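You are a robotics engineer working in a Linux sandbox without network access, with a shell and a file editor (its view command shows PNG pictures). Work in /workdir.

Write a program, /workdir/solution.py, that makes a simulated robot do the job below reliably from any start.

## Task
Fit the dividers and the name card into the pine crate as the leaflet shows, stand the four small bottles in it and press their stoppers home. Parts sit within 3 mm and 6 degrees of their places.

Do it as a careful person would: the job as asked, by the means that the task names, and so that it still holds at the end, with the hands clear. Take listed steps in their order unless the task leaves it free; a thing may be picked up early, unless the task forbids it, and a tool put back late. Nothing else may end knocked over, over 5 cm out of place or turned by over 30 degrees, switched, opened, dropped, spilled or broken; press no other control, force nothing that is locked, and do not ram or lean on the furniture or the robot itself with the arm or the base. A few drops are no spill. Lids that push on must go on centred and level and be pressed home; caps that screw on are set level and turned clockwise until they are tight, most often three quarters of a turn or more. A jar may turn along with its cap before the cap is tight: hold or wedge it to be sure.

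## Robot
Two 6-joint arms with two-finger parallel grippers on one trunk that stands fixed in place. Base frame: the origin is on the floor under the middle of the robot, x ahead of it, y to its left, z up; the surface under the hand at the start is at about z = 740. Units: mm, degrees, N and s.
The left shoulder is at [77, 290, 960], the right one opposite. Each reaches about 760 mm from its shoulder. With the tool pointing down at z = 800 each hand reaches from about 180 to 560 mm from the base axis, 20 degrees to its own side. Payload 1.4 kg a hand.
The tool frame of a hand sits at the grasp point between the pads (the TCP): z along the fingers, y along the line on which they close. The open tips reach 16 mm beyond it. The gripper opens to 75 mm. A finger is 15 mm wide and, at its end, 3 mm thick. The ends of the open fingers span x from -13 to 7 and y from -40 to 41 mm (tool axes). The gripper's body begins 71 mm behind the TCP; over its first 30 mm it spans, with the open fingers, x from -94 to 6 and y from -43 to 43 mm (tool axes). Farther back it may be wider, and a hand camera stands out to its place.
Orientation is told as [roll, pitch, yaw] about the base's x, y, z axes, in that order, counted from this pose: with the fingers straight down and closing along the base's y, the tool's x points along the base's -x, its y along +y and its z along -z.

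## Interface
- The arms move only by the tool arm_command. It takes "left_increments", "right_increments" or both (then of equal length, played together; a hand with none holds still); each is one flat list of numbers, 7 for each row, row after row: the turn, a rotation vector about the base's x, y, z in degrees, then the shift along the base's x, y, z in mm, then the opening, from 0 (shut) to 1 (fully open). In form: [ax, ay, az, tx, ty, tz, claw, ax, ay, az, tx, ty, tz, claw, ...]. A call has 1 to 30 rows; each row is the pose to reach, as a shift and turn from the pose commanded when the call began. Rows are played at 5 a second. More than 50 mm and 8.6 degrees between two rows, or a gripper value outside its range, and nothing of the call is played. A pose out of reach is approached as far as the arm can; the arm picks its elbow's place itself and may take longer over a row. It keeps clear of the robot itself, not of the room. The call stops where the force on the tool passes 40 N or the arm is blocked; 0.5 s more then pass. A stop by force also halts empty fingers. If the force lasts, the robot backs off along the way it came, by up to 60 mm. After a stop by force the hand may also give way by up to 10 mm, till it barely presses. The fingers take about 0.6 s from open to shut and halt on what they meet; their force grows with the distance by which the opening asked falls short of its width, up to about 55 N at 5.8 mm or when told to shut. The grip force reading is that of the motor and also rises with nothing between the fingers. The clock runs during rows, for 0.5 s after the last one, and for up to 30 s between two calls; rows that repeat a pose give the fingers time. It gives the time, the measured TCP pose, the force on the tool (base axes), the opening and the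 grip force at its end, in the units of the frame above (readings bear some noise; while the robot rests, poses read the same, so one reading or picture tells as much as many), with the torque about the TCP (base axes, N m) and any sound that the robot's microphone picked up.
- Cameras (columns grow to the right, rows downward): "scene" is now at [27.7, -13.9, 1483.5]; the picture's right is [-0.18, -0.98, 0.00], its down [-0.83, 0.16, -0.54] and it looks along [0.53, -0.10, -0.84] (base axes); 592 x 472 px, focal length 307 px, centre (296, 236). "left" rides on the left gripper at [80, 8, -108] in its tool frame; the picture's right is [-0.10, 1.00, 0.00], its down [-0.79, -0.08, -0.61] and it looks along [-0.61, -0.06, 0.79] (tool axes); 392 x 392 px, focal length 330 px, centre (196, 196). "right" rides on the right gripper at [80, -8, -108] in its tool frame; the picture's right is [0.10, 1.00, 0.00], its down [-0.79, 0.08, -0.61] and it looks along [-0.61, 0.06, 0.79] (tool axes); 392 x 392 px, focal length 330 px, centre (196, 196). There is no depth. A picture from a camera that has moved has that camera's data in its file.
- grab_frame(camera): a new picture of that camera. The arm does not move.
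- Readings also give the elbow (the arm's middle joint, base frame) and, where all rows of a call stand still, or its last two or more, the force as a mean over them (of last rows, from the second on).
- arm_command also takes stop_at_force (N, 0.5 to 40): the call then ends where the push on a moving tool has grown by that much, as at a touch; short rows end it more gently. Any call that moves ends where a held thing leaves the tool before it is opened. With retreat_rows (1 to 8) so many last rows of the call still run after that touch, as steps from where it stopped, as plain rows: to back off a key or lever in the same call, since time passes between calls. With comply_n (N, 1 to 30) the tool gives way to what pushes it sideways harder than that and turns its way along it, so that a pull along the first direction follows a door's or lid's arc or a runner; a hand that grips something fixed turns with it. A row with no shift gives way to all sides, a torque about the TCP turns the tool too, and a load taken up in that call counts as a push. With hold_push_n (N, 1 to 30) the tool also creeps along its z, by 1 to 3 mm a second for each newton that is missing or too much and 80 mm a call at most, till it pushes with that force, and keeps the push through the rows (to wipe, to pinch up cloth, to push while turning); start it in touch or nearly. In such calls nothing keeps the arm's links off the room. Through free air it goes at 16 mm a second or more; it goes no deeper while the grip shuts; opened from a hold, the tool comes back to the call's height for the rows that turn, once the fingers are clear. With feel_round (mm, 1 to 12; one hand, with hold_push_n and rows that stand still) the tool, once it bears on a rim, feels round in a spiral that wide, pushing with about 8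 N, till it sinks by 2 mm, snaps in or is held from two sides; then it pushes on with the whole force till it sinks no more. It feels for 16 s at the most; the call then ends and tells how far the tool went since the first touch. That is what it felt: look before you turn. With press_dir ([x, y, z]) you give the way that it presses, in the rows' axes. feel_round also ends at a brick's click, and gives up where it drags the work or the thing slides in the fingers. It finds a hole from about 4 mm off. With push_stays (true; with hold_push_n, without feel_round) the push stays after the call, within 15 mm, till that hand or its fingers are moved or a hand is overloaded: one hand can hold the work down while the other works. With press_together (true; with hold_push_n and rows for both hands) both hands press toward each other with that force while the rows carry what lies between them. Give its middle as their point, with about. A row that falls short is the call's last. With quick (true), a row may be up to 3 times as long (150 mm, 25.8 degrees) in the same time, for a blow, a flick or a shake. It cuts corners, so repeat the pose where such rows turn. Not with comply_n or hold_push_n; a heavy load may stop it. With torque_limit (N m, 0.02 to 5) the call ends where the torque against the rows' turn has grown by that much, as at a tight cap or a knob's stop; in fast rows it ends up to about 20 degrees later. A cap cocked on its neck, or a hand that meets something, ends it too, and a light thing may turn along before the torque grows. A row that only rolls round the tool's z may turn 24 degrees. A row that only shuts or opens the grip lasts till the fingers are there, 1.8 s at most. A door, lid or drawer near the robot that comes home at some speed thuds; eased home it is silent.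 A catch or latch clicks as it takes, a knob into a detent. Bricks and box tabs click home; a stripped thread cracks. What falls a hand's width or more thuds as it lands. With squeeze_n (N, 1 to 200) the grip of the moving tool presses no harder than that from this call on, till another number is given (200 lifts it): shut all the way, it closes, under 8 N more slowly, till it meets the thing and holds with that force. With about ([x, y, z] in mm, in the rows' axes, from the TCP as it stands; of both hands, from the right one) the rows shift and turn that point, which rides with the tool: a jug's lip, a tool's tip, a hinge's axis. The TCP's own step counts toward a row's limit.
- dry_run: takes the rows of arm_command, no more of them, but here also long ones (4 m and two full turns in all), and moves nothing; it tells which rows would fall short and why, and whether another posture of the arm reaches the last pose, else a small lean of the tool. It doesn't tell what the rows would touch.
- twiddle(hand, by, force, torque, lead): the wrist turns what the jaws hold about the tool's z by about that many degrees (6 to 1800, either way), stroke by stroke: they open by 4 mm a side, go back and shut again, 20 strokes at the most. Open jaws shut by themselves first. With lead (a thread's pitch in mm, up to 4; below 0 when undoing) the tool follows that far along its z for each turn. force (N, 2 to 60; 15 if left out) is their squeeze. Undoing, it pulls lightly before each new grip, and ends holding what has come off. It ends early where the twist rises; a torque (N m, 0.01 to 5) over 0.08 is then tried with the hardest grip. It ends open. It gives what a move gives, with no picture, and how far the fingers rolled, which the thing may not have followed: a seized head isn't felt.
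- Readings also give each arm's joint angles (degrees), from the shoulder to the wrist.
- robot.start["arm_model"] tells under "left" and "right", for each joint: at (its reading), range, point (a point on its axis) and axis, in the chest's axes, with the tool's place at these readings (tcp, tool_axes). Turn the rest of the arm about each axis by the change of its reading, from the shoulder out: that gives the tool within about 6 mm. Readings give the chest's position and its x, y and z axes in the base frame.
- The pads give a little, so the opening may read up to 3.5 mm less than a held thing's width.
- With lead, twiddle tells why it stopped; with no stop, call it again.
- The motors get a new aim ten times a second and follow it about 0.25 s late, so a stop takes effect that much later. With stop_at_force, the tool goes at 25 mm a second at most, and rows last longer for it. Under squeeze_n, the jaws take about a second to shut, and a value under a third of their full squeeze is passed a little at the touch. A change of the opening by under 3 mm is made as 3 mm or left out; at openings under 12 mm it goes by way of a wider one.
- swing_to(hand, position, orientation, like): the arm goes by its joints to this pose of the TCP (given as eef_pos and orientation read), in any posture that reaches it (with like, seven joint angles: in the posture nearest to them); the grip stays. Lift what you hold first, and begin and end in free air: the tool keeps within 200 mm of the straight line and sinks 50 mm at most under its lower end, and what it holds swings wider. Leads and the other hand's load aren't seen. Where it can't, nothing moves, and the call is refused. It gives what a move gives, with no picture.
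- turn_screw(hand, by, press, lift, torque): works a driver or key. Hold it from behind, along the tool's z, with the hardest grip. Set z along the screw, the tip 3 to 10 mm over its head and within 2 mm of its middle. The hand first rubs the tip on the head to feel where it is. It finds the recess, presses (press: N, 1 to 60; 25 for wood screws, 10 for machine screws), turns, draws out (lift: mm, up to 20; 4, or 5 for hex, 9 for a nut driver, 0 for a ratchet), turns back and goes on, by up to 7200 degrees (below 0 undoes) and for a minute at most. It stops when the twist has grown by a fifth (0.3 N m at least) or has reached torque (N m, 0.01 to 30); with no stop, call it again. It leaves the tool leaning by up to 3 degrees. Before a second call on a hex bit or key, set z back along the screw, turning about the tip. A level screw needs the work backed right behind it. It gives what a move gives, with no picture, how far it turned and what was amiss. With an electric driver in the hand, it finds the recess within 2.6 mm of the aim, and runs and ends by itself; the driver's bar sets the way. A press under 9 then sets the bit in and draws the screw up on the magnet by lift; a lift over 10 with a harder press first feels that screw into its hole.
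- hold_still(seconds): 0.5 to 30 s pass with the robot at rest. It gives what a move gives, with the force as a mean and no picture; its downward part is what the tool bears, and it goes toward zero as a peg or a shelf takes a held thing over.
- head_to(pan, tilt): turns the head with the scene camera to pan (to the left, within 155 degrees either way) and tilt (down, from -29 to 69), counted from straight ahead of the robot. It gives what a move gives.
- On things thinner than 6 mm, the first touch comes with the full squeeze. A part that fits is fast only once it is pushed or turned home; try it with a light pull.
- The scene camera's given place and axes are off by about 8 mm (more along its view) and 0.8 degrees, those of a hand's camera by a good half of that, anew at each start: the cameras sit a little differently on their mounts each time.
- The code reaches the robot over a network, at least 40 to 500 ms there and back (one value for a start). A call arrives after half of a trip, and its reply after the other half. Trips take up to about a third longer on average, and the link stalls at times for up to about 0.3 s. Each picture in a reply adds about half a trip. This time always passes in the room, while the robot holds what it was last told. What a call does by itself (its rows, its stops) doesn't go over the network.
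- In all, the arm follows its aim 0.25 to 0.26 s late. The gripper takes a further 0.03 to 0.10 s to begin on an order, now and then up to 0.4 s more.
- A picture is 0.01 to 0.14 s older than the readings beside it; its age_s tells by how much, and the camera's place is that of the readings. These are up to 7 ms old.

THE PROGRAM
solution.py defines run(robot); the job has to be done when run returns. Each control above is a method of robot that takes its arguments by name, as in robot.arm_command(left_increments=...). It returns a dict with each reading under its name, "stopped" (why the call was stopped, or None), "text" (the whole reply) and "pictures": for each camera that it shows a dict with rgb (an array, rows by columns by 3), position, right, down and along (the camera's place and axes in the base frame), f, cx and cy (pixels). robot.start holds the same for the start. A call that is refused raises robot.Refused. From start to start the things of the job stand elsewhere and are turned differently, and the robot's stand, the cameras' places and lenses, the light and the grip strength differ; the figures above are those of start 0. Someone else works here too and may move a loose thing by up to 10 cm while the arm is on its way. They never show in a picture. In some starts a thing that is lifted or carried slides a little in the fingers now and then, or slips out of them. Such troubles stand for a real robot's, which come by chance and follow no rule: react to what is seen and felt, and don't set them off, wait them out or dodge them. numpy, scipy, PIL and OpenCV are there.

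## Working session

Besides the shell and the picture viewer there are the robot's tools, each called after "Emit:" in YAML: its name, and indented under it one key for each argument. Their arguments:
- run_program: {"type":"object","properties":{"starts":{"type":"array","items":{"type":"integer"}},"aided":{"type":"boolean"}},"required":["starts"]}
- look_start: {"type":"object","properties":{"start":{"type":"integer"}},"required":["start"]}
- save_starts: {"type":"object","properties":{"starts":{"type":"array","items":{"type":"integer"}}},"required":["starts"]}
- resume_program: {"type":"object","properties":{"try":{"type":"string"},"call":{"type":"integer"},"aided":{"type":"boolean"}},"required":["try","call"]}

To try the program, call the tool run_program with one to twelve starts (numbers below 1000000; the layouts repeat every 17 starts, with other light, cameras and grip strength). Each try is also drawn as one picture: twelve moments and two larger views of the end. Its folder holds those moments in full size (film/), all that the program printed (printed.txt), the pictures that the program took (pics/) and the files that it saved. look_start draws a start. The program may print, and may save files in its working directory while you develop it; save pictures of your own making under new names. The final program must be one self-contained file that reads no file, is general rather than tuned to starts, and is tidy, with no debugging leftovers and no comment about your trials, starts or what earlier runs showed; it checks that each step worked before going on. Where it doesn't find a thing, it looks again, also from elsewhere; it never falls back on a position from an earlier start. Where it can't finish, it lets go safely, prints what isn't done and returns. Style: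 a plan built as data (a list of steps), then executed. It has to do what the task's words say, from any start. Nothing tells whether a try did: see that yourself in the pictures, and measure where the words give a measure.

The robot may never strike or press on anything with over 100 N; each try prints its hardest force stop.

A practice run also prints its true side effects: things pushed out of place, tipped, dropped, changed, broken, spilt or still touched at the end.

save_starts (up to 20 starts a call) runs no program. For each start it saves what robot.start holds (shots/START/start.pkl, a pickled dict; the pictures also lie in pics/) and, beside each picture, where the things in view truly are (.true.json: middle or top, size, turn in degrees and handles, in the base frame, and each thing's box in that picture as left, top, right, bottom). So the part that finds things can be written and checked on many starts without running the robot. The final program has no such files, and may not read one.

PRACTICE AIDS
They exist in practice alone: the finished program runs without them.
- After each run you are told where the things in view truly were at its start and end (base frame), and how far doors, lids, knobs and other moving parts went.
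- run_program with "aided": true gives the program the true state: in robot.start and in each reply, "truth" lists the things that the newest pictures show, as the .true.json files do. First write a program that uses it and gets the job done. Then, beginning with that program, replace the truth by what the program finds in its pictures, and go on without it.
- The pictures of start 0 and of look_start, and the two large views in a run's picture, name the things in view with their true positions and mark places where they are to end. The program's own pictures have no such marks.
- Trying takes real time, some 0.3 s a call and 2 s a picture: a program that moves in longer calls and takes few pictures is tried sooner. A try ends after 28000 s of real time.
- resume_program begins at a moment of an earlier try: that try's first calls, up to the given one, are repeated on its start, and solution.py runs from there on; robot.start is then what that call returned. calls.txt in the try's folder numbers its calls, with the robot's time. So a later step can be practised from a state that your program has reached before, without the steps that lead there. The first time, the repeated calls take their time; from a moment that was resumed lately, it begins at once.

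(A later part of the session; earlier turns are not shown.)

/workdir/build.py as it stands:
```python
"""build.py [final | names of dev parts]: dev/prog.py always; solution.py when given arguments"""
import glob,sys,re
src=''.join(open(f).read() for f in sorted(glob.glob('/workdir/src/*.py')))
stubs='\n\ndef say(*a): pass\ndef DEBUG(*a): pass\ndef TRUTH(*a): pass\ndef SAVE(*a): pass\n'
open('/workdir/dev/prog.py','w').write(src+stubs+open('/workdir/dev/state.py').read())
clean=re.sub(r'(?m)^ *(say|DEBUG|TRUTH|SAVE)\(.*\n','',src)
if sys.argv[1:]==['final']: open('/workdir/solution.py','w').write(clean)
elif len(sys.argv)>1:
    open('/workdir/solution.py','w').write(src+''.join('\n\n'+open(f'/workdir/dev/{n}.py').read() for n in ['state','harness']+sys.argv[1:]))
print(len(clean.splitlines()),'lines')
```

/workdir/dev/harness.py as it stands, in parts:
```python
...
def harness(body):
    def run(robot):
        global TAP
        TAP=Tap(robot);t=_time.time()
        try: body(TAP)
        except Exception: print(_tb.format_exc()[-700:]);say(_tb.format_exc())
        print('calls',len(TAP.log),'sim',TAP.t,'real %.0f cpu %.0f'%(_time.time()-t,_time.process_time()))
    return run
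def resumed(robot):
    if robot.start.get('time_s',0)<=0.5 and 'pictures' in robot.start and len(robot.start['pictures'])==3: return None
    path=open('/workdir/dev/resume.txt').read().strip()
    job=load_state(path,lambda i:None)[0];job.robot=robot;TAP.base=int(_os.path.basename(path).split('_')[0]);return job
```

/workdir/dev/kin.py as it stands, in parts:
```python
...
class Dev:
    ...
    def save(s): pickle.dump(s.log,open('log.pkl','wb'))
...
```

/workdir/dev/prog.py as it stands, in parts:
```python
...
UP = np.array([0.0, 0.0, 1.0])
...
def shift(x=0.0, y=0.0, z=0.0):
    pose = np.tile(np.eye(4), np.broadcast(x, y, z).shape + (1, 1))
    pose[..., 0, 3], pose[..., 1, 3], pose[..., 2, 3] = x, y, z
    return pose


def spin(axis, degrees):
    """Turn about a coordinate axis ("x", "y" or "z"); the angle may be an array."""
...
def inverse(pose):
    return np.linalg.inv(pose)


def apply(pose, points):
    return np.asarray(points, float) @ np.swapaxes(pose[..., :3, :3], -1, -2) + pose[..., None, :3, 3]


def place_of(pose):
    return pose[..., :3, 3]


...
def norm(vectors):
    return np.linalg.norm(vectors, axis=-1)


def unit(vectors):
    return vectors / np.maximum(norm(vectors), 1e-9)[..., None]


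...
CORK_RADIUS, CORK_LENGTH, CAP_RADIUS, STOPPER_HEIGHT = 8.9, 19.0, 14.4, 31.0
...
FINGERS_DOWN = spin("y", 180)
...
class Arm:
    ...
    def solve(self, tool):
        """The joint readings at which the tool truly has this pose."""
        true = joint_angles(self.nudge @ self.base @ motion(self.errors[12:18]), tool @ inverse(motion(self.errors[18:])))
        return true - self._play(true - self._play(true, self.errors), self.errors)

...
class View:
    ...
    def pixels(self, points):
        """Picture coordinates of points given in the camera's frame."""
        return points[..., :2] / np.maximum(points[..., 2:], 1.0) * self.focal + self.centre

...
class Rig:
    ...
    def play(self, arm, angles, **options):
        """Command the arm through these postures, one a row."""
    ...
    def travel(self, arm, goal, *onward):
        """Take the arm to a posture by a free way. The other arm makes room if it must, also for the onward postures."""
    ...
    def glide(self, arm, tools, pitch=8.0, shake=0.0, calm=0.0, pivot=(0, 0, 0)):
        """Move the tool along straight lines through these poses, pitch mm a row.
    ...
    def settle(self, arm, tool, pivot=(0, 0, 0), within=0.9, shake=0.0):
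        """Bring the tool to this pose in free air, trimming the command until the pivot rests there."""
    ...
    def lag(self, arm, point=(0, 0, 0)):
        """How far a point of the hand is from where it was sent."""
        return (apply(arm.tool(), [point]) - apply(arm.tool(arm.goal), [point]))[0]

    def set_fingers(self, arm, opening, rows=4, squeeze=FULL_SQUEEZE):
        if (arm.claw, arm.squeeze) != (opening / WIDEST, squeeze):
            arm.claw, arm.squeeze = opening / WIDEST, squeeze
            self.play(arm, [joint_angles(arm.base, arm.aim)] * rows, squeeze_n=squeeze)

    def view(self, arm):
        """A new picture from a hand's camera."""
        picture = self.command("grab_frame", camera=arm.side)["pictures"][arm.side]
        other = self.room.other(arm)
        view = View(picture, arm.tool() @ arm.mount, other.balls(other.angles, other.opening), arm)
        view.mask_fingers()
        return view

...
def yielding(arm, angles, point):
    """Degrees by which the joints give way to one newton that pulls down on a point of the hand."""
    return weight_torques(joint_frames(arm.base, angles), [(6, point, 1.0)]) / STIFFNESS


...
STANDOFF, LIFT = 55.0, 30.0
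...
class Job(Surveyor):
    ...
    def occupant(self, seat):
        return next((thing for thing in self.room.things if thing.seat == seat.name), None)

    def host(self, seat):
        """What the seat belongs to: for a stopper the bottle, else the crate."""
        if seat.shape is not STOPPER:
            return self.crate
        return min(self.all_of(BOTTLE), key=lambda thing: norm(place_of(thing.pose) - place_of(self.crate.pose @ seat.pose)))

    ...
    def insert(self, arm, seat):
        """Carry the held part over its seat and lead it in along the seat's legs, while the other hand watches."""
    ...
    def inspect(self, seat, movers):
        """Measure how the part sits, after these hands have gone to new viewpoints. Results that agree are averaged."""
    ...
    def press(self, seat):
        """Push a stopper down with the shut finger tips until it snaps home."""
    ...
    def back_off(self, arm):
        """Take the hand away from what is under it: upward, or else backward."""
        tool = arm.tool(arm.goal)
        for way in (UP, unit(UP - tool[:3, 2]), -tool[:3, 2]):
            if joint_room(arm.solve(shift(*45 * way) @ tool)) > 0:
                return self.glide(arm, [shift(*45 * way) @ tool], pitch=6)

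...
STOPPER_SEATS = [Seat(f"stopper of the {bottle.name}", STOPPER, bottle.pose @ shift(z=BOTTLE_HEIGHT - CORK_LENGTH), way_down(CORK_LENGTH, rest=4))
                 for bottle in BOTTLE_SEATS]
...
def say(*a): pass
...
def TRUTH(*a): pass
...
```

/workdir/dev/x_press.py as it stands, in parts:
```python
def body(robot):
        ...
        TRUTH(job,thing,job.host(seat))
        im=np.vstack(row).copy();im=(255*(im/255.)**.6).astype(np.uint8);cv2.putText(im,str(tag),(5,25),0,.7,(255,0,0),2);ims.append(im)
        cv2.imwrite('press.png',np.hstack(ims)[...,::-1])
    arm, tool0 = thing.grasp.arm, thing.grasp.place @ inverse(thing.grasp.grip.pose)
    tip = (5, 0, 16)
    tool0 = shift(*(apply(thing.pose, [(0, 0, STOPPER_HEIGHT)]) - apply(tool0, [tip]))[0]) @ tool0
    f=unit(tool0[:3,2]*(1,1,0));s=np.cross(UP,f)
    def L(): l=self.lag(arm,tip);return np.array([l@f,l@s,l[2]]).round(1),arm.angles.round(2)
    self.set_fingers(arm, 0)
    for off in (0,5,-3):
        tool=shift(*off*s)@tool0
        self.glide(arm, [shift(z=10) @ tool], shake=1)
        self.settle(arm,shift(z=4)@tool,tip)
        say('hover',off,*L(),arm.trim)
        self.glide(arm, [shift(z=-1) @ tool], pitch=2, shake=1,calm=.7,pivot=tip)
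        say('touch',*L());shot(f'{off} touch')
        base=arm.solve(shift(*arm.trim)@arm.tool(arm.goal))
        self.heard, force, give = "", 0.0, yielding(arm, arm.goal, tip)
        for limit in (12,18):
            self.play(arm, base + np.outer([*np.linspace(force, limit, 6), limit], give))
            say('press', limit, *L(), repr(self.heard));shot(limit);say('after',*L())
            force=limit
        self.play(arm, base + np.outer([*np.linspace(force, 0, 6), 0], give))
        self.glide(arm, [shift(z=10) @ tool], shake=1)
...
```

```bash
cd /workdir && cat runs/015_start105/say.txt | cut -c1-130 | grep -v '^ ' | head -40
```

```text
[730 1718s] hover 0 [0.1 1.4 0.6] [ 49.48  46.55 -39.38  32.56   0.34  -4.37] [-2.14  1.86  0.92]
[731 1721s] touch [ 2.4 -2.1  3.4] [ 49.14  46.49 -38.4   31.03   0.39  -4.4 ]
[733 1721s]   truth stopper [ 30.  34. 197.] tilt 0 yaw -36.0 | err [ 0.5 -0.  -0.6] lean 0.4 yaw 49.2 | crate [431.0, 140.0, 784.
[733 1721s]   truth bottle [ 30.  34. 103.] tilt 0 yaw 140.0 | err [ 0.5 -0.   0. ] lean 0.1 yaw -1.0 | crate [431.0, 140.0, 784.0
[734 1724s] press 12 [-1.6  0.4 -3.1] [ 49.35  46.74 -38.25  32.04   0.48  -4.53] ''
[736 1724s]   truth stopper [ 30.  34. 197.] tilt 0 yaw -36.0 | err [ 0.5 -0.  -0.6] lean 0.4 yaw 49.2 | crate [431.0, 140.0, 784.
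[736 1724s]   truth bottle [ 30.  34. 103.] tilt 0 yaw 140.0 | err [ 0.5 -0.   0. ] lean 0.1 yaw -1.0 | crate [431.0, 140.0, 784.0
[736 1724s] after [-1.6  0.4 -3.1] [ 49.35  46.74 -38.25  32.04   0.48  -4.53]
[737 1727s] press 18 [-3.5  0.5 -7.7] [ 49.3   46.64 -37.37  31.79   0.65  -4.41] ''
[739 1727s]   truth stopper [ 30.  34. 196.] tilt 0 yaw -36.0 | err [ 0.5 -0.   0.4] lean 0.4 yaw 49.2 | crate [431.0, 140.0, 784.
[739 1727s]   truth bottle [ 30.  34. 103.] tilt 0 yaw 140.0 | err [ 0.5 -0.   0. ] lean 0.1 yaw -1.0 | crate [431.0, 140.0, 784.0
[739 1727s] after [-3.5  0.5 -7.7] [ 49.3   46.64 -37.37  31.79   0.65  -4.41]
[745 1742s] hover 5 [0.6 0.3 0.4] [ 49.87  47.02 -40.34  33.26   0.1   -3.94] [-2.19  2.64  1.93]
[746 1745s] touch [ 2.1 -0.4  3.1] [ 49.86  46.48 -38.37  31.1   -0.03  -4.15]
[748 1745s]   truth stopper [ 30.  34. 197.] tilt 0 yaw -36.0 | err [ 0.5 -0.  -0.6] lean 0.4 yaw 49.2 | crate [431.0, 140.0, 784.
[748 1745s]   truth bottle [ 30.  34. 103.] tilt 0 yaw 140.0 | err [ 0.5 -0.   0. ] lean 0.1 yaw -1.0 | crate [431.0, 140.0, 784.0
[749 1748s] press 12 [-2.3  1.8 -3. ] [ 50.    46.65 -38.19  32.19   0.13  -3.98] ''
[751 1748s]   truth stopper [ 30.  34. 197.] tilt 2 yaw -36.0 | err [ 0.5 -0.  -0.6] lean 0.4 yaw 49.2 | crate [431.0, 140.0, 784.
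[751 1748s]   truth bottle [ 30.  34. 103.] tilt 0 yaw 140.0 | err [ 0.5 -0.   0. ] lean 0.1 yaw -1.0 | crate [431.0, 140.0, 784.0
[751 1748s] after [-2.3  1.8 -3. ] [ 50.    46.65 -38.19  32.19   0.13  -3.98]
[752 1751s] STOPPED stopped in row 7 (right hand): the force on the tool passed its limit at 76 N (the readings are from after the
[752 1751s] Traceback (most recent call last):
<run_path>.Trouble: the right arm was stopped: stopped in row 7 (right hand): the force on the tool passed its limit at 76 N (the 
```

View /workdir/runs/015_start105/press.png

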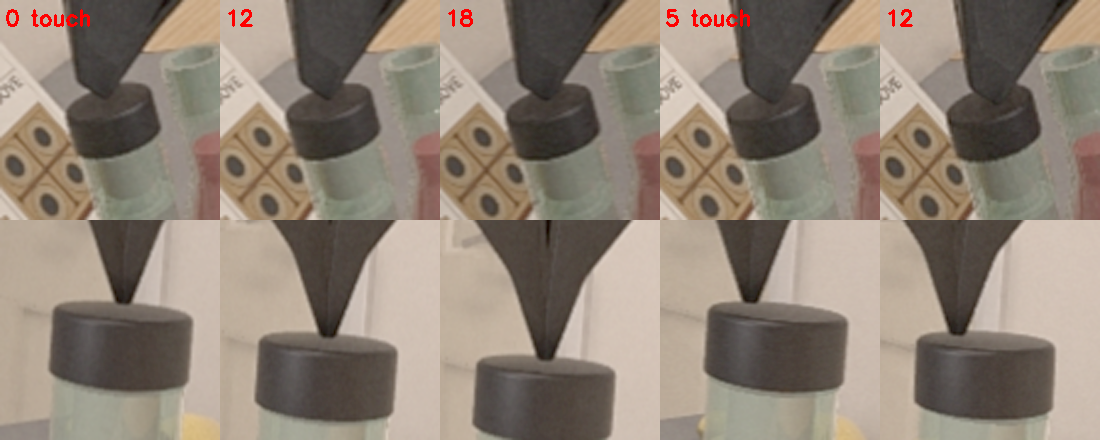

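```bash
cd /workdir && sed -i 's/self.set_fingers(arm, 0)/self.set_fingers(arm, 13,rows=6)/; s/for off in (0,5,-3):/for off in (0,4,-4,6.5):/' dev/x_press.py && python3 build.py x_press
```

```text
2070 lines
```

Emit:
resume_program:
  try: "013_start105"
  call: 724
  aided: true

```text
start 105: the program ran to its end; ended at 1798 s after 60 calls; force stops 0; side effects: none; picture: runs/016_start105/film.png
truly, at the start (base frame, mm): long divider middle [415.0, 370.0, 786.0], turned -90.0 degrees; short divider middle [505.0, 370.0, 786.0], turned -90.0 degrees; name card middle [335.0, 370.0, 775.0], turned -90.0 degrees; small rhubarb wine bottle middle [342.0, -130.0, 844.0], turned -165.0 degrees; small rhubarb wine bottle middle [509.0, -178.0, 844.0], turned -161.0 degrees; small rhubarb wine bottle middle [305.0, -255.0, 844.0], turned -112.0 degrees; small rhubarb wine bottle middle [519.0, 2.0, 844.0], turned 131.0 degrees; cork stopper middle [319.0, 95.0, 764.0], turned -6.0 degrees; cork stopper middle [466.0, -278.0, 755.0], turned 41.0 degrees; cork stopper middle [373.0, 7.0, 764.0], turned -83.0 degrees; cork stopper middle [294.0, 44.0, 764.0], turned 109.0 degrees; pine bottle crate middle [430.0, 140.0, 784.0], turned -90.0 degrees; green work board middle [435.0, 140.0, 752.0], turned -90.0 degrees
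truly, at the end (base frame, mm): long divider middle [436.0, 139.0, 794.0], turned 90.0 degrees; short divider middle [436.0, 140.0, 794.0], turned 180.0 degrees; name card middle [365.0, 140.0, 820.0], turned -90.0 degrees; small rhubarb wine bottle middle [467.0, 106.0, 852.0], turned -154.0 degrees; small rhubarb wine bottle middle [404.0, 175.0, 852.0], turned -103.0 degrees; small rhubarb wine bottle middle [404.0, 105.0, 852.0], turned -11.0 degrees; small rhubarb wine bottle middle [466.0, 174.0, 852.0], turned 140.0 degrees; cork stopper middle [466.0, 174.0, 946.0], turned -37.0 degrees; cork stopper middle [466.0, -278.0, 755.0], turned 41.0 degrees; cork stopper middle [373.0, 7.0, 764.0], turned -83.0 degrees; cork stopper middle [294.0, 44.0, 764.0], turned 109.0 degrees; pine bottle crate middle [431.0, 140.0, 784.0], turned -90.0 degrees; green work board middle [435.0, 140.0, 752.0], turned -90.0 degrees; crate leaflet middle [741.0, 99.0, 873.0], turned -85.0 degrees
calls 61 sim 1798.2 real 109 cpu 1
```

```bash
cd /workdir && cat runs/016_start105/say.txt | sed 's/| err.*//' | grep -v after | awk '/truth/{printf " %s",substr($0,index($0,"truth")+6);next}{printf "\n%s",$0}' | cut -c1-200; python3 -c "
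import sys;sys.path.insert(0,'dev')
from PIL import Image
im=Image.open('runs/016_start105/press.png');w,h=im.size
o=Image.new('RGB',(w//2,h*2));o.paste(im.crop((0,0,w//2,h)),(0,0));o.paste(im.crop((w//2,0,w,h)),(0,h));o.save('v/press.png')"
```

```text
[730 1718s] hover 0 [0.1 0.9 2.8] [ 49.41  46.5  -39.73  32.86   0.4   -4.4 ] [-2.3   1.68  0.57]
[731 1721s] touch [ 1.4 -0.5  2.8] [ 49.24  46.4  -38.24  31.18   0.58  -4.42] stopper [ 30.  34. 197.] tilt 0 yaw -36.0  bottle [ 30.  34. 103.] tilt 0 yaw 140.0 
[734 1724s] press 12 [-2.   0.6 -2.9] [ 49.33  46.36 -37.52  31.49   0.61  -4.52] '' stopper [ 30.  34. 197.] tilt 0 yaw -36.0  bottle [ 30.  34. 103.] tilt 0 yaw 140.0 
[737 1727s] press 18 [-3.1 -0.3 -5.7] [ 49.27  46.55 -37.51  31.8    0.54  -4.54] '' stopper [ 30.  34. 196.] tilt 0 yaw -36.0  bottle [ 30.  34. 103.] tilt 0 yaw 140.0 
[745 1742s] hover 4 [ 0.1 -0.3 -0.1] [ 49.76  46.65 -39.46  32.63   0.02  -4.2 ] [-2.78  2.92  0.1 ]
[746 1745s] touch [ 1.5 -0.3  3. ] [ 49.77  46.14 -37.66  30.62   0.02  -4.26] stopper [ 30.  34. 197.] tilt 0 yaw -37.0  bottle [ 30.  34. 103.] tilt 0 yaw 140.0 
[749 1748s] press 12 [-1.8  0.5 -3.1] [ 49.82  46.42 -37.57  31.49   0.    -4.01] '' stopper [ 30.  34. 197.] tilt 0 yaw -37.0  bottle [ 30.  34. 103.] tilt 0 yaw 140.0 
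[752 1751s] press 18 [-2.8  2.  -7.6] [ 49.98  46.71 -37.44  31.66  -0.03  -4.15] '' stopper [ 30.  34. 196.] tilt 0 yaw -37.0  bottle [ 30.  34. 103.] tilt 0 yaw 140.0 
[760 1766s] hover -4 [-0.6  0.4 -0.3] [ 48.96  46.55 -39.29  32.67   0.62  -4.72] [-2.06  2.96  1.63]
[761 1769s] touch [ 1.8 -0.3  3.1] [ 48.86  46.28 -37.96  30.8    0.77  -4.71] stopper [ 30.  34. 197.] tilt 0 yaw -37.0  bottle [ 30.  34. 103.] tilt 0 yaw 140.0 
[764 1772s] press 12 [-3.1  1.  -3.3] [ 48.97  46.11 -37.03  31.36   0.77  -4.76] '' stopper [ 30.  34. 197.] tilt 0 yaw -37.0  bottle [ 30.  34. 103.] tilt 0 yaw 140.0 
[767 1775s] press 18 [-4.9  1.1 -6.8] [ 48.97  46.69 -37.91  32.66   0.76  -4.66] '' stopper [ 30.  34. 196.] tilt 1 yaw -37.0  bottle [ 30.  34. 103.] tilt 0 yaw 140.0 
[773 1784s] hover 6.5 [ 0.1 -0.  -0.2] [ 50.05  46.67 -39.47  32.63  -0.18  -3.95] [-2.12  2.94  1.74]
[774 1787s] touch [ 0.4 -0.2  3.2] [ 50.04  46.31 -38.29  31.5   -0.17  -3.99] stopper [ 30.  34. 197.] tilt 0 yaw -37.0  bottle [ 30.  34. 103.] tilt 0 yaw 140.0 
[777 1790s] press 12 [-2.2  1.1 -2.9] [ 50.16  46.4  -37.63  31.65  -0.15  -4.06] '' stopper [ 30.  34. 197.] tilt 0 yaw -37.0  bottle [ 30.  34. 103.] tilt 0 yaw 140.0 
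[780 1794s] press 18 [-2.3 -0.1 -5.6] [ 50.09  46.9  -38.2   32.2   -0.21  -4.34] '' stopper [ 30.  34. 196.] tilt 0 yaw -37.0  bottle [ 30.  34. 103.] tilt 0 yaw 140.0 
```

View /workdir/v/press.png

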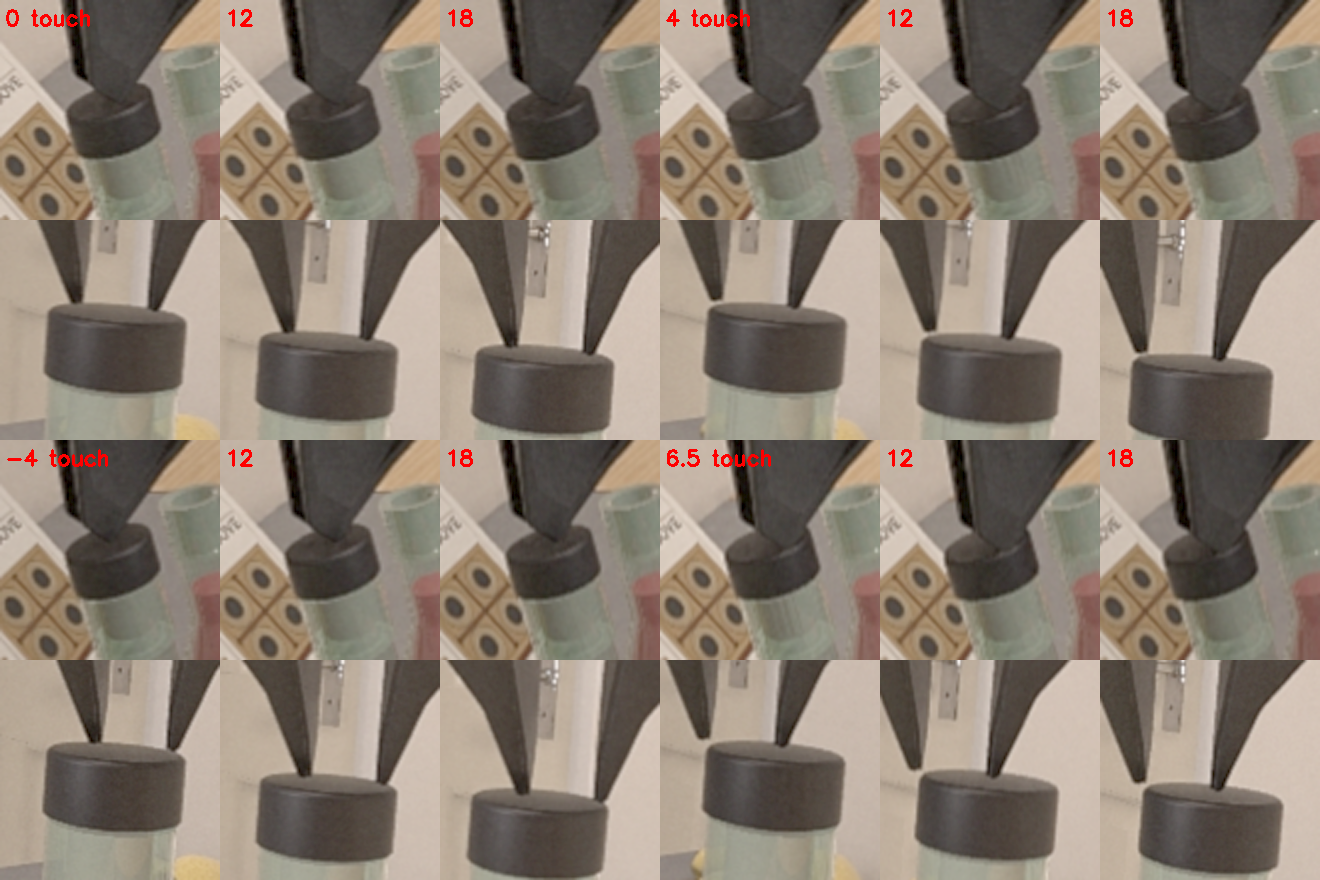

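```bash
cd /workdir && sed -i 's/for off in (0,4,-4,6.5):/for off in (3,-3,6,-6):/; s/tool=shift(\*off\*s)@tool0/tool=shift(*off*f)@tool0/; s/for limit in (12,18)/for limit in (12,20)/' dev/x_press.py && python3 build.py x_press && cat > dev/pv.sh <<'EOF'
cd /workdir; cat runs/$1/say.txt | sed 's/| err.*//' | grep -v after | awk '/truth/{printf " %s",substr($0,index($0,"truth")+6);next}{printf "\n%s",$0}' | sed 's/bottle \[.*//' | cut -c1-160; python3 -c "
from PIL import Image
im=Image.open('runs/$1/press.png');w,h=im.size
o=Image.new('RGB',(1320,h*((w-1)//1320+1)))
for k in range((w-1)//1320+1): o.paste(im.crop((1320*k,0,1320*k+1320,h)),(0,h*k))
o.save('v/press.png')"
EOF
```

```text
2070 lines
```

Emit:
resume_program:
  try: "013_start105"
  call: 724
  aided: true

```text
start 105: the program ran to its end; ended at 1796 s after 59 calls; force stops 0; side effects: none; picture: runs/017_start105/film.png
truly, at the start (base frame, mm): long divider middle [415.0, 370.0, 786.0], turned -90.0 degrees; short divider middle [505.0, 370.0, 786.0], turned -90.0 degrees; name card middle [335.0, 370.0, 775.0], turned -90.0 degrees; small rhubarb wine bottle middle [342.0, -130.0, 844.0], turned -165.0 degrees; small rhubarb wine bottle middle [509.0, -178.0, 844.0], turned -161.0 degrees; small rhubarb wine bottle middle [305.0, -255.0, 844.0], turned -112.0 degrees; small rhubarb wine bottle middle [519.0, 2.0, 844.0], turned 131.0 degrees; cork stopper middle [319.0, 95.0, 764.0], turned -6.0 degrees; cork stopper middle [466.0, -278.0, 755.0], turned 41.0 degrees; cork stopper middle [373.0, 7.0, 764.0], turned -83.0 degrees; cork stopper middle [294.0, 44.0, 764.0], turned 109.0 degrees; pine bottle crate middle [430.0, 140.0, 784.0], turned -90.0 degrees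; green work board middle [435.0, 140.0, 752.0], turned -90.0 degrees
truly, at the end (base frame, mm): long divider middle [436.0, 139.0, 794.0], turned 90.0 degrees; short divider middle [436.0, 140.0, 794.0], turned 180.0 degrees; name card middle [365.0, 140.0, 820.0], turned -90.0 degrees; small rhubarb wine bottle middle [467.0, 106.0, 852.0], turned -154.0 degrees; small rhubarb wine bottle middle [404.0, 175.0, 852.0], turned -103.0 degrees; small rhubarb wine bottle middle [404.0, 105.0, 852.0], turned -11.0 degrees; small rhubarb wine bottle middle [466.0, 174.0, 852.0], turned 140.0 degrees; cork stopper middle [466.0, 174.0, 946.0], turned -35.0 degrees; cork stopper middle [466.0, -278.0, 755.0], turned 41.0 degrees; cork stopper middle [373.0, 7.0, 764.0], turned -83.0 degrees; cork stopper middle [294.0, 44.0, 764.0], turned 109.0 degrees; pine bottle crate middle [431.0, 140.0, 784.0], turned -90.0 degrees; green work board middle [435.0, 140.0, 752.0], turned -90.0 degrees; crate leaflet middle [741.0, 99.0, 873.0], turned -85.0 degrees
calls 60 sim 1795.7 real 96 cpu 1
```

```bash
sh /workdir/dev/pv.sh 017_start105
```

```text
[730 1718s] hover 3 [-0.2 -1.1  1.3] [ 49.21  47.87 -42.04  34.1    0.48  -4.43] [-2.55  2.4   1.19]
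[731 1721s] touch [ 1.1 -0.4  2.5] [ 49.3   47.74 -40.74  32.61   0.44  -4.6 ] stopper [ 30.  34. 197.] tilt 0 yaw -36.0  
[734 1724s] press 12 [-0.3  1.7 -3.4] [ 49.48  47.85 -39.98  32.36   0.45  -4.54] '' stopper [ 30.  34. 197.] tilt 1 yaw -36.0  
[737 1727s] press 20 [-3.8 -0.1 -9.2] [ 49.31  47.78 -39.17  32.62   0.43  -4.42] '' stopper [ 30.  34. 196.] tilt 3 yaw -36.0  
[744 1739s] hover -3 [-0.5  0.2 -0.3] [ 49.34  45.65 -37.78  32.16   0.42  -4.48] [-1.79  2.62  0.88]
[745 1742s] touch [ 2.8 -0.9  2.9] [ 49.25  45.56 -36.62  30.18   0.45  -4.52] stopper [ 29.  33. 197.] tilt 0 yaw -36.0  
[748 1745s] press 12 [-1.9  0.5 -2.7] [ 49.35  45.76 -36.68  31.56   0.49  -4.47] '' stopper [ 29.  33. 197.] tilt 0 yaw -36.0  
[751 1748s] press 20 [-5.6  1.4 -8.9] [ 49.42  45.91 -36.3   32.25   0.53  -4.33] '' stopper [ 30.  34. 196.] tilt 3 yaw -36.0  
[757 1757s] hover 6 [-0.1 -0.8 -0.1] [ 49.29  48.81 -43.33  34.33   0.36  -4.56] [-2.05  2.91  0.95]
[758 1760s] touch [1.3 0.1 3. ] [ 49.37  48.67 -42.39  33.13   0.32  -4.47] stopper [ 30.  34. 197.] tilt 0 yaw -36.0  
[761 1763s] press 12 [-3.1 -0.1 -3. ] [ 49.29  48.82 -42.21  34.22   0.57  -4.65] '' stopper [ 30.  34. 197.] tilt 1 yaw -36.0  
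[764 1766s] press 20 [-2.8  0.6 -9.3] [ 49.34  49.25 -41.8   33.79   0.58  -4.46] '' stopper [ 30.  34. 196.] tilt 3 yaw -36.0  
[772 1782s] hover -6 [ 0.3  0.  -1.3] [ 49.3   44.74 -35.88  31.07   0.54  -4.57] [-2.15  2.91  1.81]
[773 1785s] touch [ 0.9 -0.7  3.3] [ 49.23  44.47 -35.07  30.13   0.55  -4.51] stopper [ 30.  33. 197.] tilt 0 yaw -36.0  
[776 1788s] press 12 [-2.9  0.5 -2.9] [ 49.35  44.54 -34.54  30.73   0.54  -4.61] '' stopper [ 30.  33. 197.] tilt 3 yaw -36.0  
[779 1791s] press 20 [-8.4  1.1 -8.5] [ 49.37  44.63 -34.45  32.18   0.55  -4.34] '' stopper [ 30.  33. 196.] tilt 3 yaw -36.0  
```

View /workdir/v/press.png

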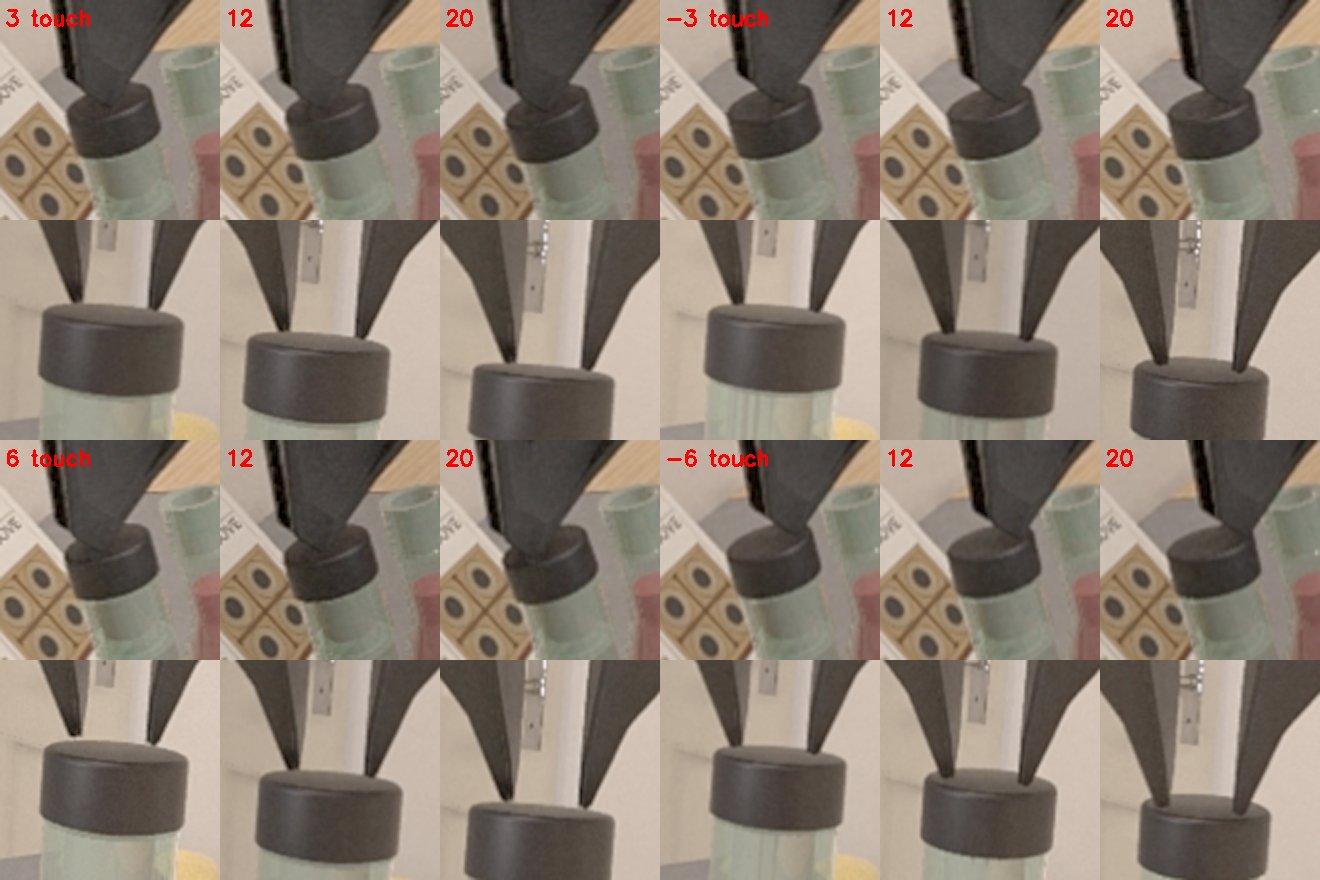

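```bash
cd /workdir && cat > dev/x_press.py <<'EOF'
def body(robot):
    job=resumed(robot);seat=STOPPER_SEATS[0]
    thing=job.occupant(seat);self=job
    ims=[]
    def shot(tag):
        row=[]
        for a in sorted(job.arms,key=lambda a:a is arm):
            v=job.view(a);u=v.pixels(apply(inverse(v.pose),[thing.middle+(0,0,12)]))[0]
            im=cv2.getRectSubPix(np.asarray(v.picture['rgb'],np.uint8),(90,90) if a is not arm else (110,110),(float(u[0]),float(u[1])))
            row.append(cv2.resize(im,(220,220),interpolation=cv2.INTER_CUBIC)[::-1,::-1])
        TRUTH(job,thing,job.host(seat))
        im=np.vstack(row).copy();im=(255*(im/255.)**.6).astype(np.uint8);cv2.putText(im,str(tag),(5,25),0,.7,(255,0,0),2);ims.append(im)
        cv2.imwrite('press.png',np.hstack(ims)[...,::-1])
    tip = (5, 0, 16)
    def trial(off,stages,dwell=1):
        f=unit(tool0[:3,2]*(1,1,0));s=np.cross(UP,f)
        def L(): l=self.lag(arm,tip);return np.array([l@f,l@s,l[2]]).round(1),arm.angles.round(2)
        tool=shift(*off*f)@tool0
        self.set_fingers(arm, 13,rows=6)
        self.glide(arm, [shift(z=10) @ tool], shake=1)
        self.settle(arm,shift(z=4)@tool,tip)
        self.glide(arm, [shift(z=-1) @ tool], pitch=2, shake=1,calm=.7,pivot=tip)
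        say('touch',off,*L());shot(f'{off} touch')
        base=arm.solve(shift(*arm.trim)@arm.tool(arm.goal))
        self.heard, force, give = "", 0.0, yielding(arm, arm.goal, tip)
        try:
          for limit in stages:
            self.play(arm, base + np.outer([*np.linspace(force, limit, 6)]+[limit]*dwell, give))
            say('press', limit, *L(), (limit*give).round(0), norm(place_of(arm.aim)-place_of(arm.reading)).round(), repr(self.heard))
            force=limit
            if limit>12: shot(limit)
          self.play(arm, base + np.outer([*np.linspace(force, 0, 6), 0], give))
        except Trouble as t: say(t)
        self.glide(arm, [shift(z=10) @ tool], shake=1)
    arm=job.arms[0];top=apply(thing.pose, [(0, 0, STOPPER_HEIGHT)])[0]
    self.back_off(job.arms[1])
    bearing=np.degrees(np.arctan2(*(top-place_of(arm.base))[1::-1]))
    tool0=shift(*top)@spin('z',bearing)@spin('y',-20)@FINGERS_DOWN@shift(*-np.array(tip))
    self.travel(arm,arm.solve(tool0@shift(z=-STANDOFF)))
    self.inspect(seat,[job.arms[1]])
    tool0 = shift(*(apply(thing.pose, [(0, 0, STOPPER_HEIGHT)]) - apply(tool0, [tip]))[0]) @ tool0
    for off in (3,-3,6,-6): trial(off,(12,19))
    self.back_off(arm);self.set_fingers(arm,50)
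    arm, tool0 = thing.grasp.arm, thing.grasp.place @ inverse(thing.grasp.grip.pose)
    self.travel(arm,arm.solve(tool0@shift(z=-STANDOFF)))
    self.inspect(seat,[job.arms[0]])
    tool0 = shift(*(apply(thing.pose, [(0, 0, STOPPER_HEIGHT)]) - apply(tool0, [tip]))[0]) @ tool0
    trial(0,(12,20,24,27,30,33,36),0)
run=harness(body)
EOF
python3 build.py x_press
```

```text
2070 lines
```

Emit:
resume_program:
  try: "013_start105"
  call: 724
  aided: true

```text
start 105: the program ran to its end; ended at 1859 s after 80 calls; force stops 0; side effects: crate stopper0 is still touched; picture: runs/018_start105/film.png
truly, at the start (base frame, mm): long divider middle [415.0, 370.0, 786.0], turned -90.0 degrees; short divider middle [505.0, 370.0, 786.0], turned -90.0 degrees; name card middle [335.0, 370.0, 775.0], turned -90.0 degrees; small rhubarb wine bottle middle [342.0, -130.0, 844.0], turned -165.0 degrees; small rhubarb wine bottle middle [509.0, -178.0, 844.0], turned -161.0 degrees; small rhubarb wine bottle middle [305.0, -255.0, 844.0], turned -112.0 degrees; small rhubarb wine bottle middle [519.0, 2.0, 844.0], turned 131.0 degrees; cork stopper middle [319.0, 95.0, 764.0], turned -6.0 degrees; cork stopper middle [466.0, -278.0, 755.0], turned 41.0 degrees; cork stopper middle [373.0, 7.0, 764.0], turned -83.0 degrees; cork stopper middle [294.0, 44.0, 764.0], turned 109.0 degrees; pine bottle crate middle [430.0, 140.0, 784.0], turned -90.0 degrees; green work board middle [435.0, 140.0, 752.0], turned -90.0 degrees
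truly, at the end (base frame, mm): long divider middle [436.0, 139.0, 794.0], turned 90.0 degrees; short divider middle [436.0, 140.0, 794.0], turned 180.0 degrees; name card middle [365.0, 140.0, 820.0], turned -90.0 degrees; small rhubarb wine bottle middle [467.0, 106.0, 852.0], turned -154.0 degrees; small rhubarb wine bottle middle [404.0, 176.0, 852.0], turned -103.0 degrees; small rhubarb wine bottle middle [404.0, 105.0, 852.0], turned -11.0 degrees; small rhubarb wine bottle middle [465.0, 174.0, 852.0], turned 140.0 degrees; cork stopper middle [465.0, 174.0, 945.0], turned -34.0 degrees; cork stopper middle [466.0, -278.0, 755.0], turned 41.0 degrees; cork stopper middle [373.0, 7.0, 764.0], turned -83.0 degrees; cork stopper middle [294.0, 44.0, 764.0], turned 109.0 degrees; pine bottle crate middle [430.0, 140.0, 784.0], turned -90.0 degrees; green work board middle [435.0, 140.0, 752.0], turned -90.0 degrees; crate leaflet middle [741.0, 99.0, 873.0], turned -85.0 degrees; muslin middle [763.0, 503.0, 764.0], its own corners [[674.0, 561.0, 741.0], [696.0, 430.0, 741.0], [823.0, 473.0, 741.0], [750.0, 595.0, 741.0]], 20% lying open
calls 81 sim 1858.5 real 135 cpu 4
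```

```bash
sh /workdir/dev/pv.sh 018_start105
```

```text
[727 1715s] look right 49 0.95 [  76. -254.   62.]
[731 1724s] gauge ['stopper', 'bottle', 'crate']  n [[60, 57], [79, 76], [15, 17]] sup [0.92 0.8  0.84] x [[-0.0, 0.1, -0.1, -1.7, -0.4, 1.1], [-0.3, 0.5, -0.0,
[735 1736s] touch 3 [0.1 0.2 2.3] [-17.78  20.72 -10.85  53.55  -1.47   0.73] stopper [ 30.  34. 197.] tilt 0 yaw -36.0  
[738 1739s] press 12 [-2.2  0.4 -1.4] [-17.71  20.99 -10.5   53.73  -1.59   0.8 ] [0. 4. 3. 5. 0. 0.] 50.0 ''
[739 1741s] press 19 [-4.4 -0.4 -3.5] [-17.85  21.08 -10.22  53.97  -1.56   0.77] [0. 6. 4. 8. 0. 0.] 76.0 '' stopper [ 29.  34. 197.] tilt 0 yaw -37.0  
[746 1753s] touch -3 [0.  0.2 2.4] [-17.7   19.29  -8.9   53.04  -1.7    0.8 ] stopper [ 30.  34. 197.] tilt 0 yaw -37.0  
[749 1756s] press 12 [-2.6 -0.1 -0.9] [-17.75  19.48  -8.53  53.27  -1.67   0.76] [0. 4. 3. 5. 0. 0.] 49.0 ''
[750 1758s] press 19 [-8.5 -0.  -3.6] [-17.81  19.86  -8.67  54.73  -1.6    0.9 ] [0. 6. 4. 8. 0. 0.] 72.0 '' stopper [ 25.  36. 197.] tilt 5 yaw -37.0  
[757 1770s] touch 6 [ 0.8 -0.1  2.4] [-17.77  21.59 -12.07  53.9   -1.52   0.65] stopper [ 30.  34. 197.] tilt 1 yaw -36.0  
[760 1773s] press 12 [-1.7 -0.6 -1.3] [-17.82  21.59 -11.35  53.77  -1.6    0.61] [0. 4. 3. 5. 0. 0.] 51.0 ''
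[761 1775s] press 19 [-2.5 -0.3 -4.2] [-17.83  22.23 -11.68  54.27  -1.48   0.6 ] [0. 6. 4. 8. 0. 0.] 77.0 '' stopper [ 29.  34. 196.] tilt 3 yaw -36.0  
[770 1793s] touch -6 [0.8 0.8 2.5] [-17.74  18.56  -7.9   52.56  -1.43   0.86] stopper [ 29.  34. 197.] tilt 0 yaw -36.0  
[773 1796s] press 12 [-3.6  0.1 -1.5] [-17.83  18.75  -7.45  53.12  -1.48   0.78] [0. 3. 3. 5. 0. 0.] 48.0 ''
[774 1799s] press 19 [-8.   0.9 -3.7] [-17.69  19.18  -7.7   54.34  -1.61   0.92] [0. 6. 4. 8. 0. 0.] 72.0 '' stopper [ 26.  35. 197.] tilt 5 yaw -36.0  
[782 1817s] look left 40 1.0 [ 24. 225.  92.]
[787 1828s] gauge ['stopper', 'bottle', 'crate']  n [[53, 55], [88, 55], [35, 0]] sup [0.86 0.69 0.85] x [[0.3, 0.4, -0.2, -2.4, 0.7, 1.2], [0.0, 0.0, 0.1, -1.6
[793 1845s] touch 0 [ 2.  -1.   2.9] [ 49.3   46.05 -37.28  30.05   0.37  -4.34] stopper [ 30.  34. 197.] tilt 0 yaw -34.0  
[796 1849s] press 12 [-1.9  1.  -3.2] [ 49.49  46.1  -36.74  30.67   0.39  -4.46] [ 0.  5.  4. 12.  0.  0.] 113.0 ''
[797 1851s] press 20 [-3.4  0.6 -8.4] [ 49.43  46.25 -36.23  30.61   0.43  -4.42] [ 0.  9.  6. 19.  0.  0.] 178.0 '' stopper [ 30.  34. 196.] tilt 1 yaw -34.0  
[800 1854s] HEARD snap
[800 1854s] press 24 [ -6.1   2.1 -16.7] [ 49.63  46.84 -36.18  31.28   0.16  -4.2 ] [ 0. 10.  7. 23.  0.  0.] 203.0 'snap' stopper [ 30.  34. 196.] tilt 0 yaw 
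[803 1857s] STOPPED stopped in row 6 (right hand): the arm was blocked (hand on something outside); the commanded pose is now the measured one
[803 1857s] the right arm was stopped: stopped in row 6 (right hand): the arm was blocked (hand on something outside); the commanded pose is now the measured on
```

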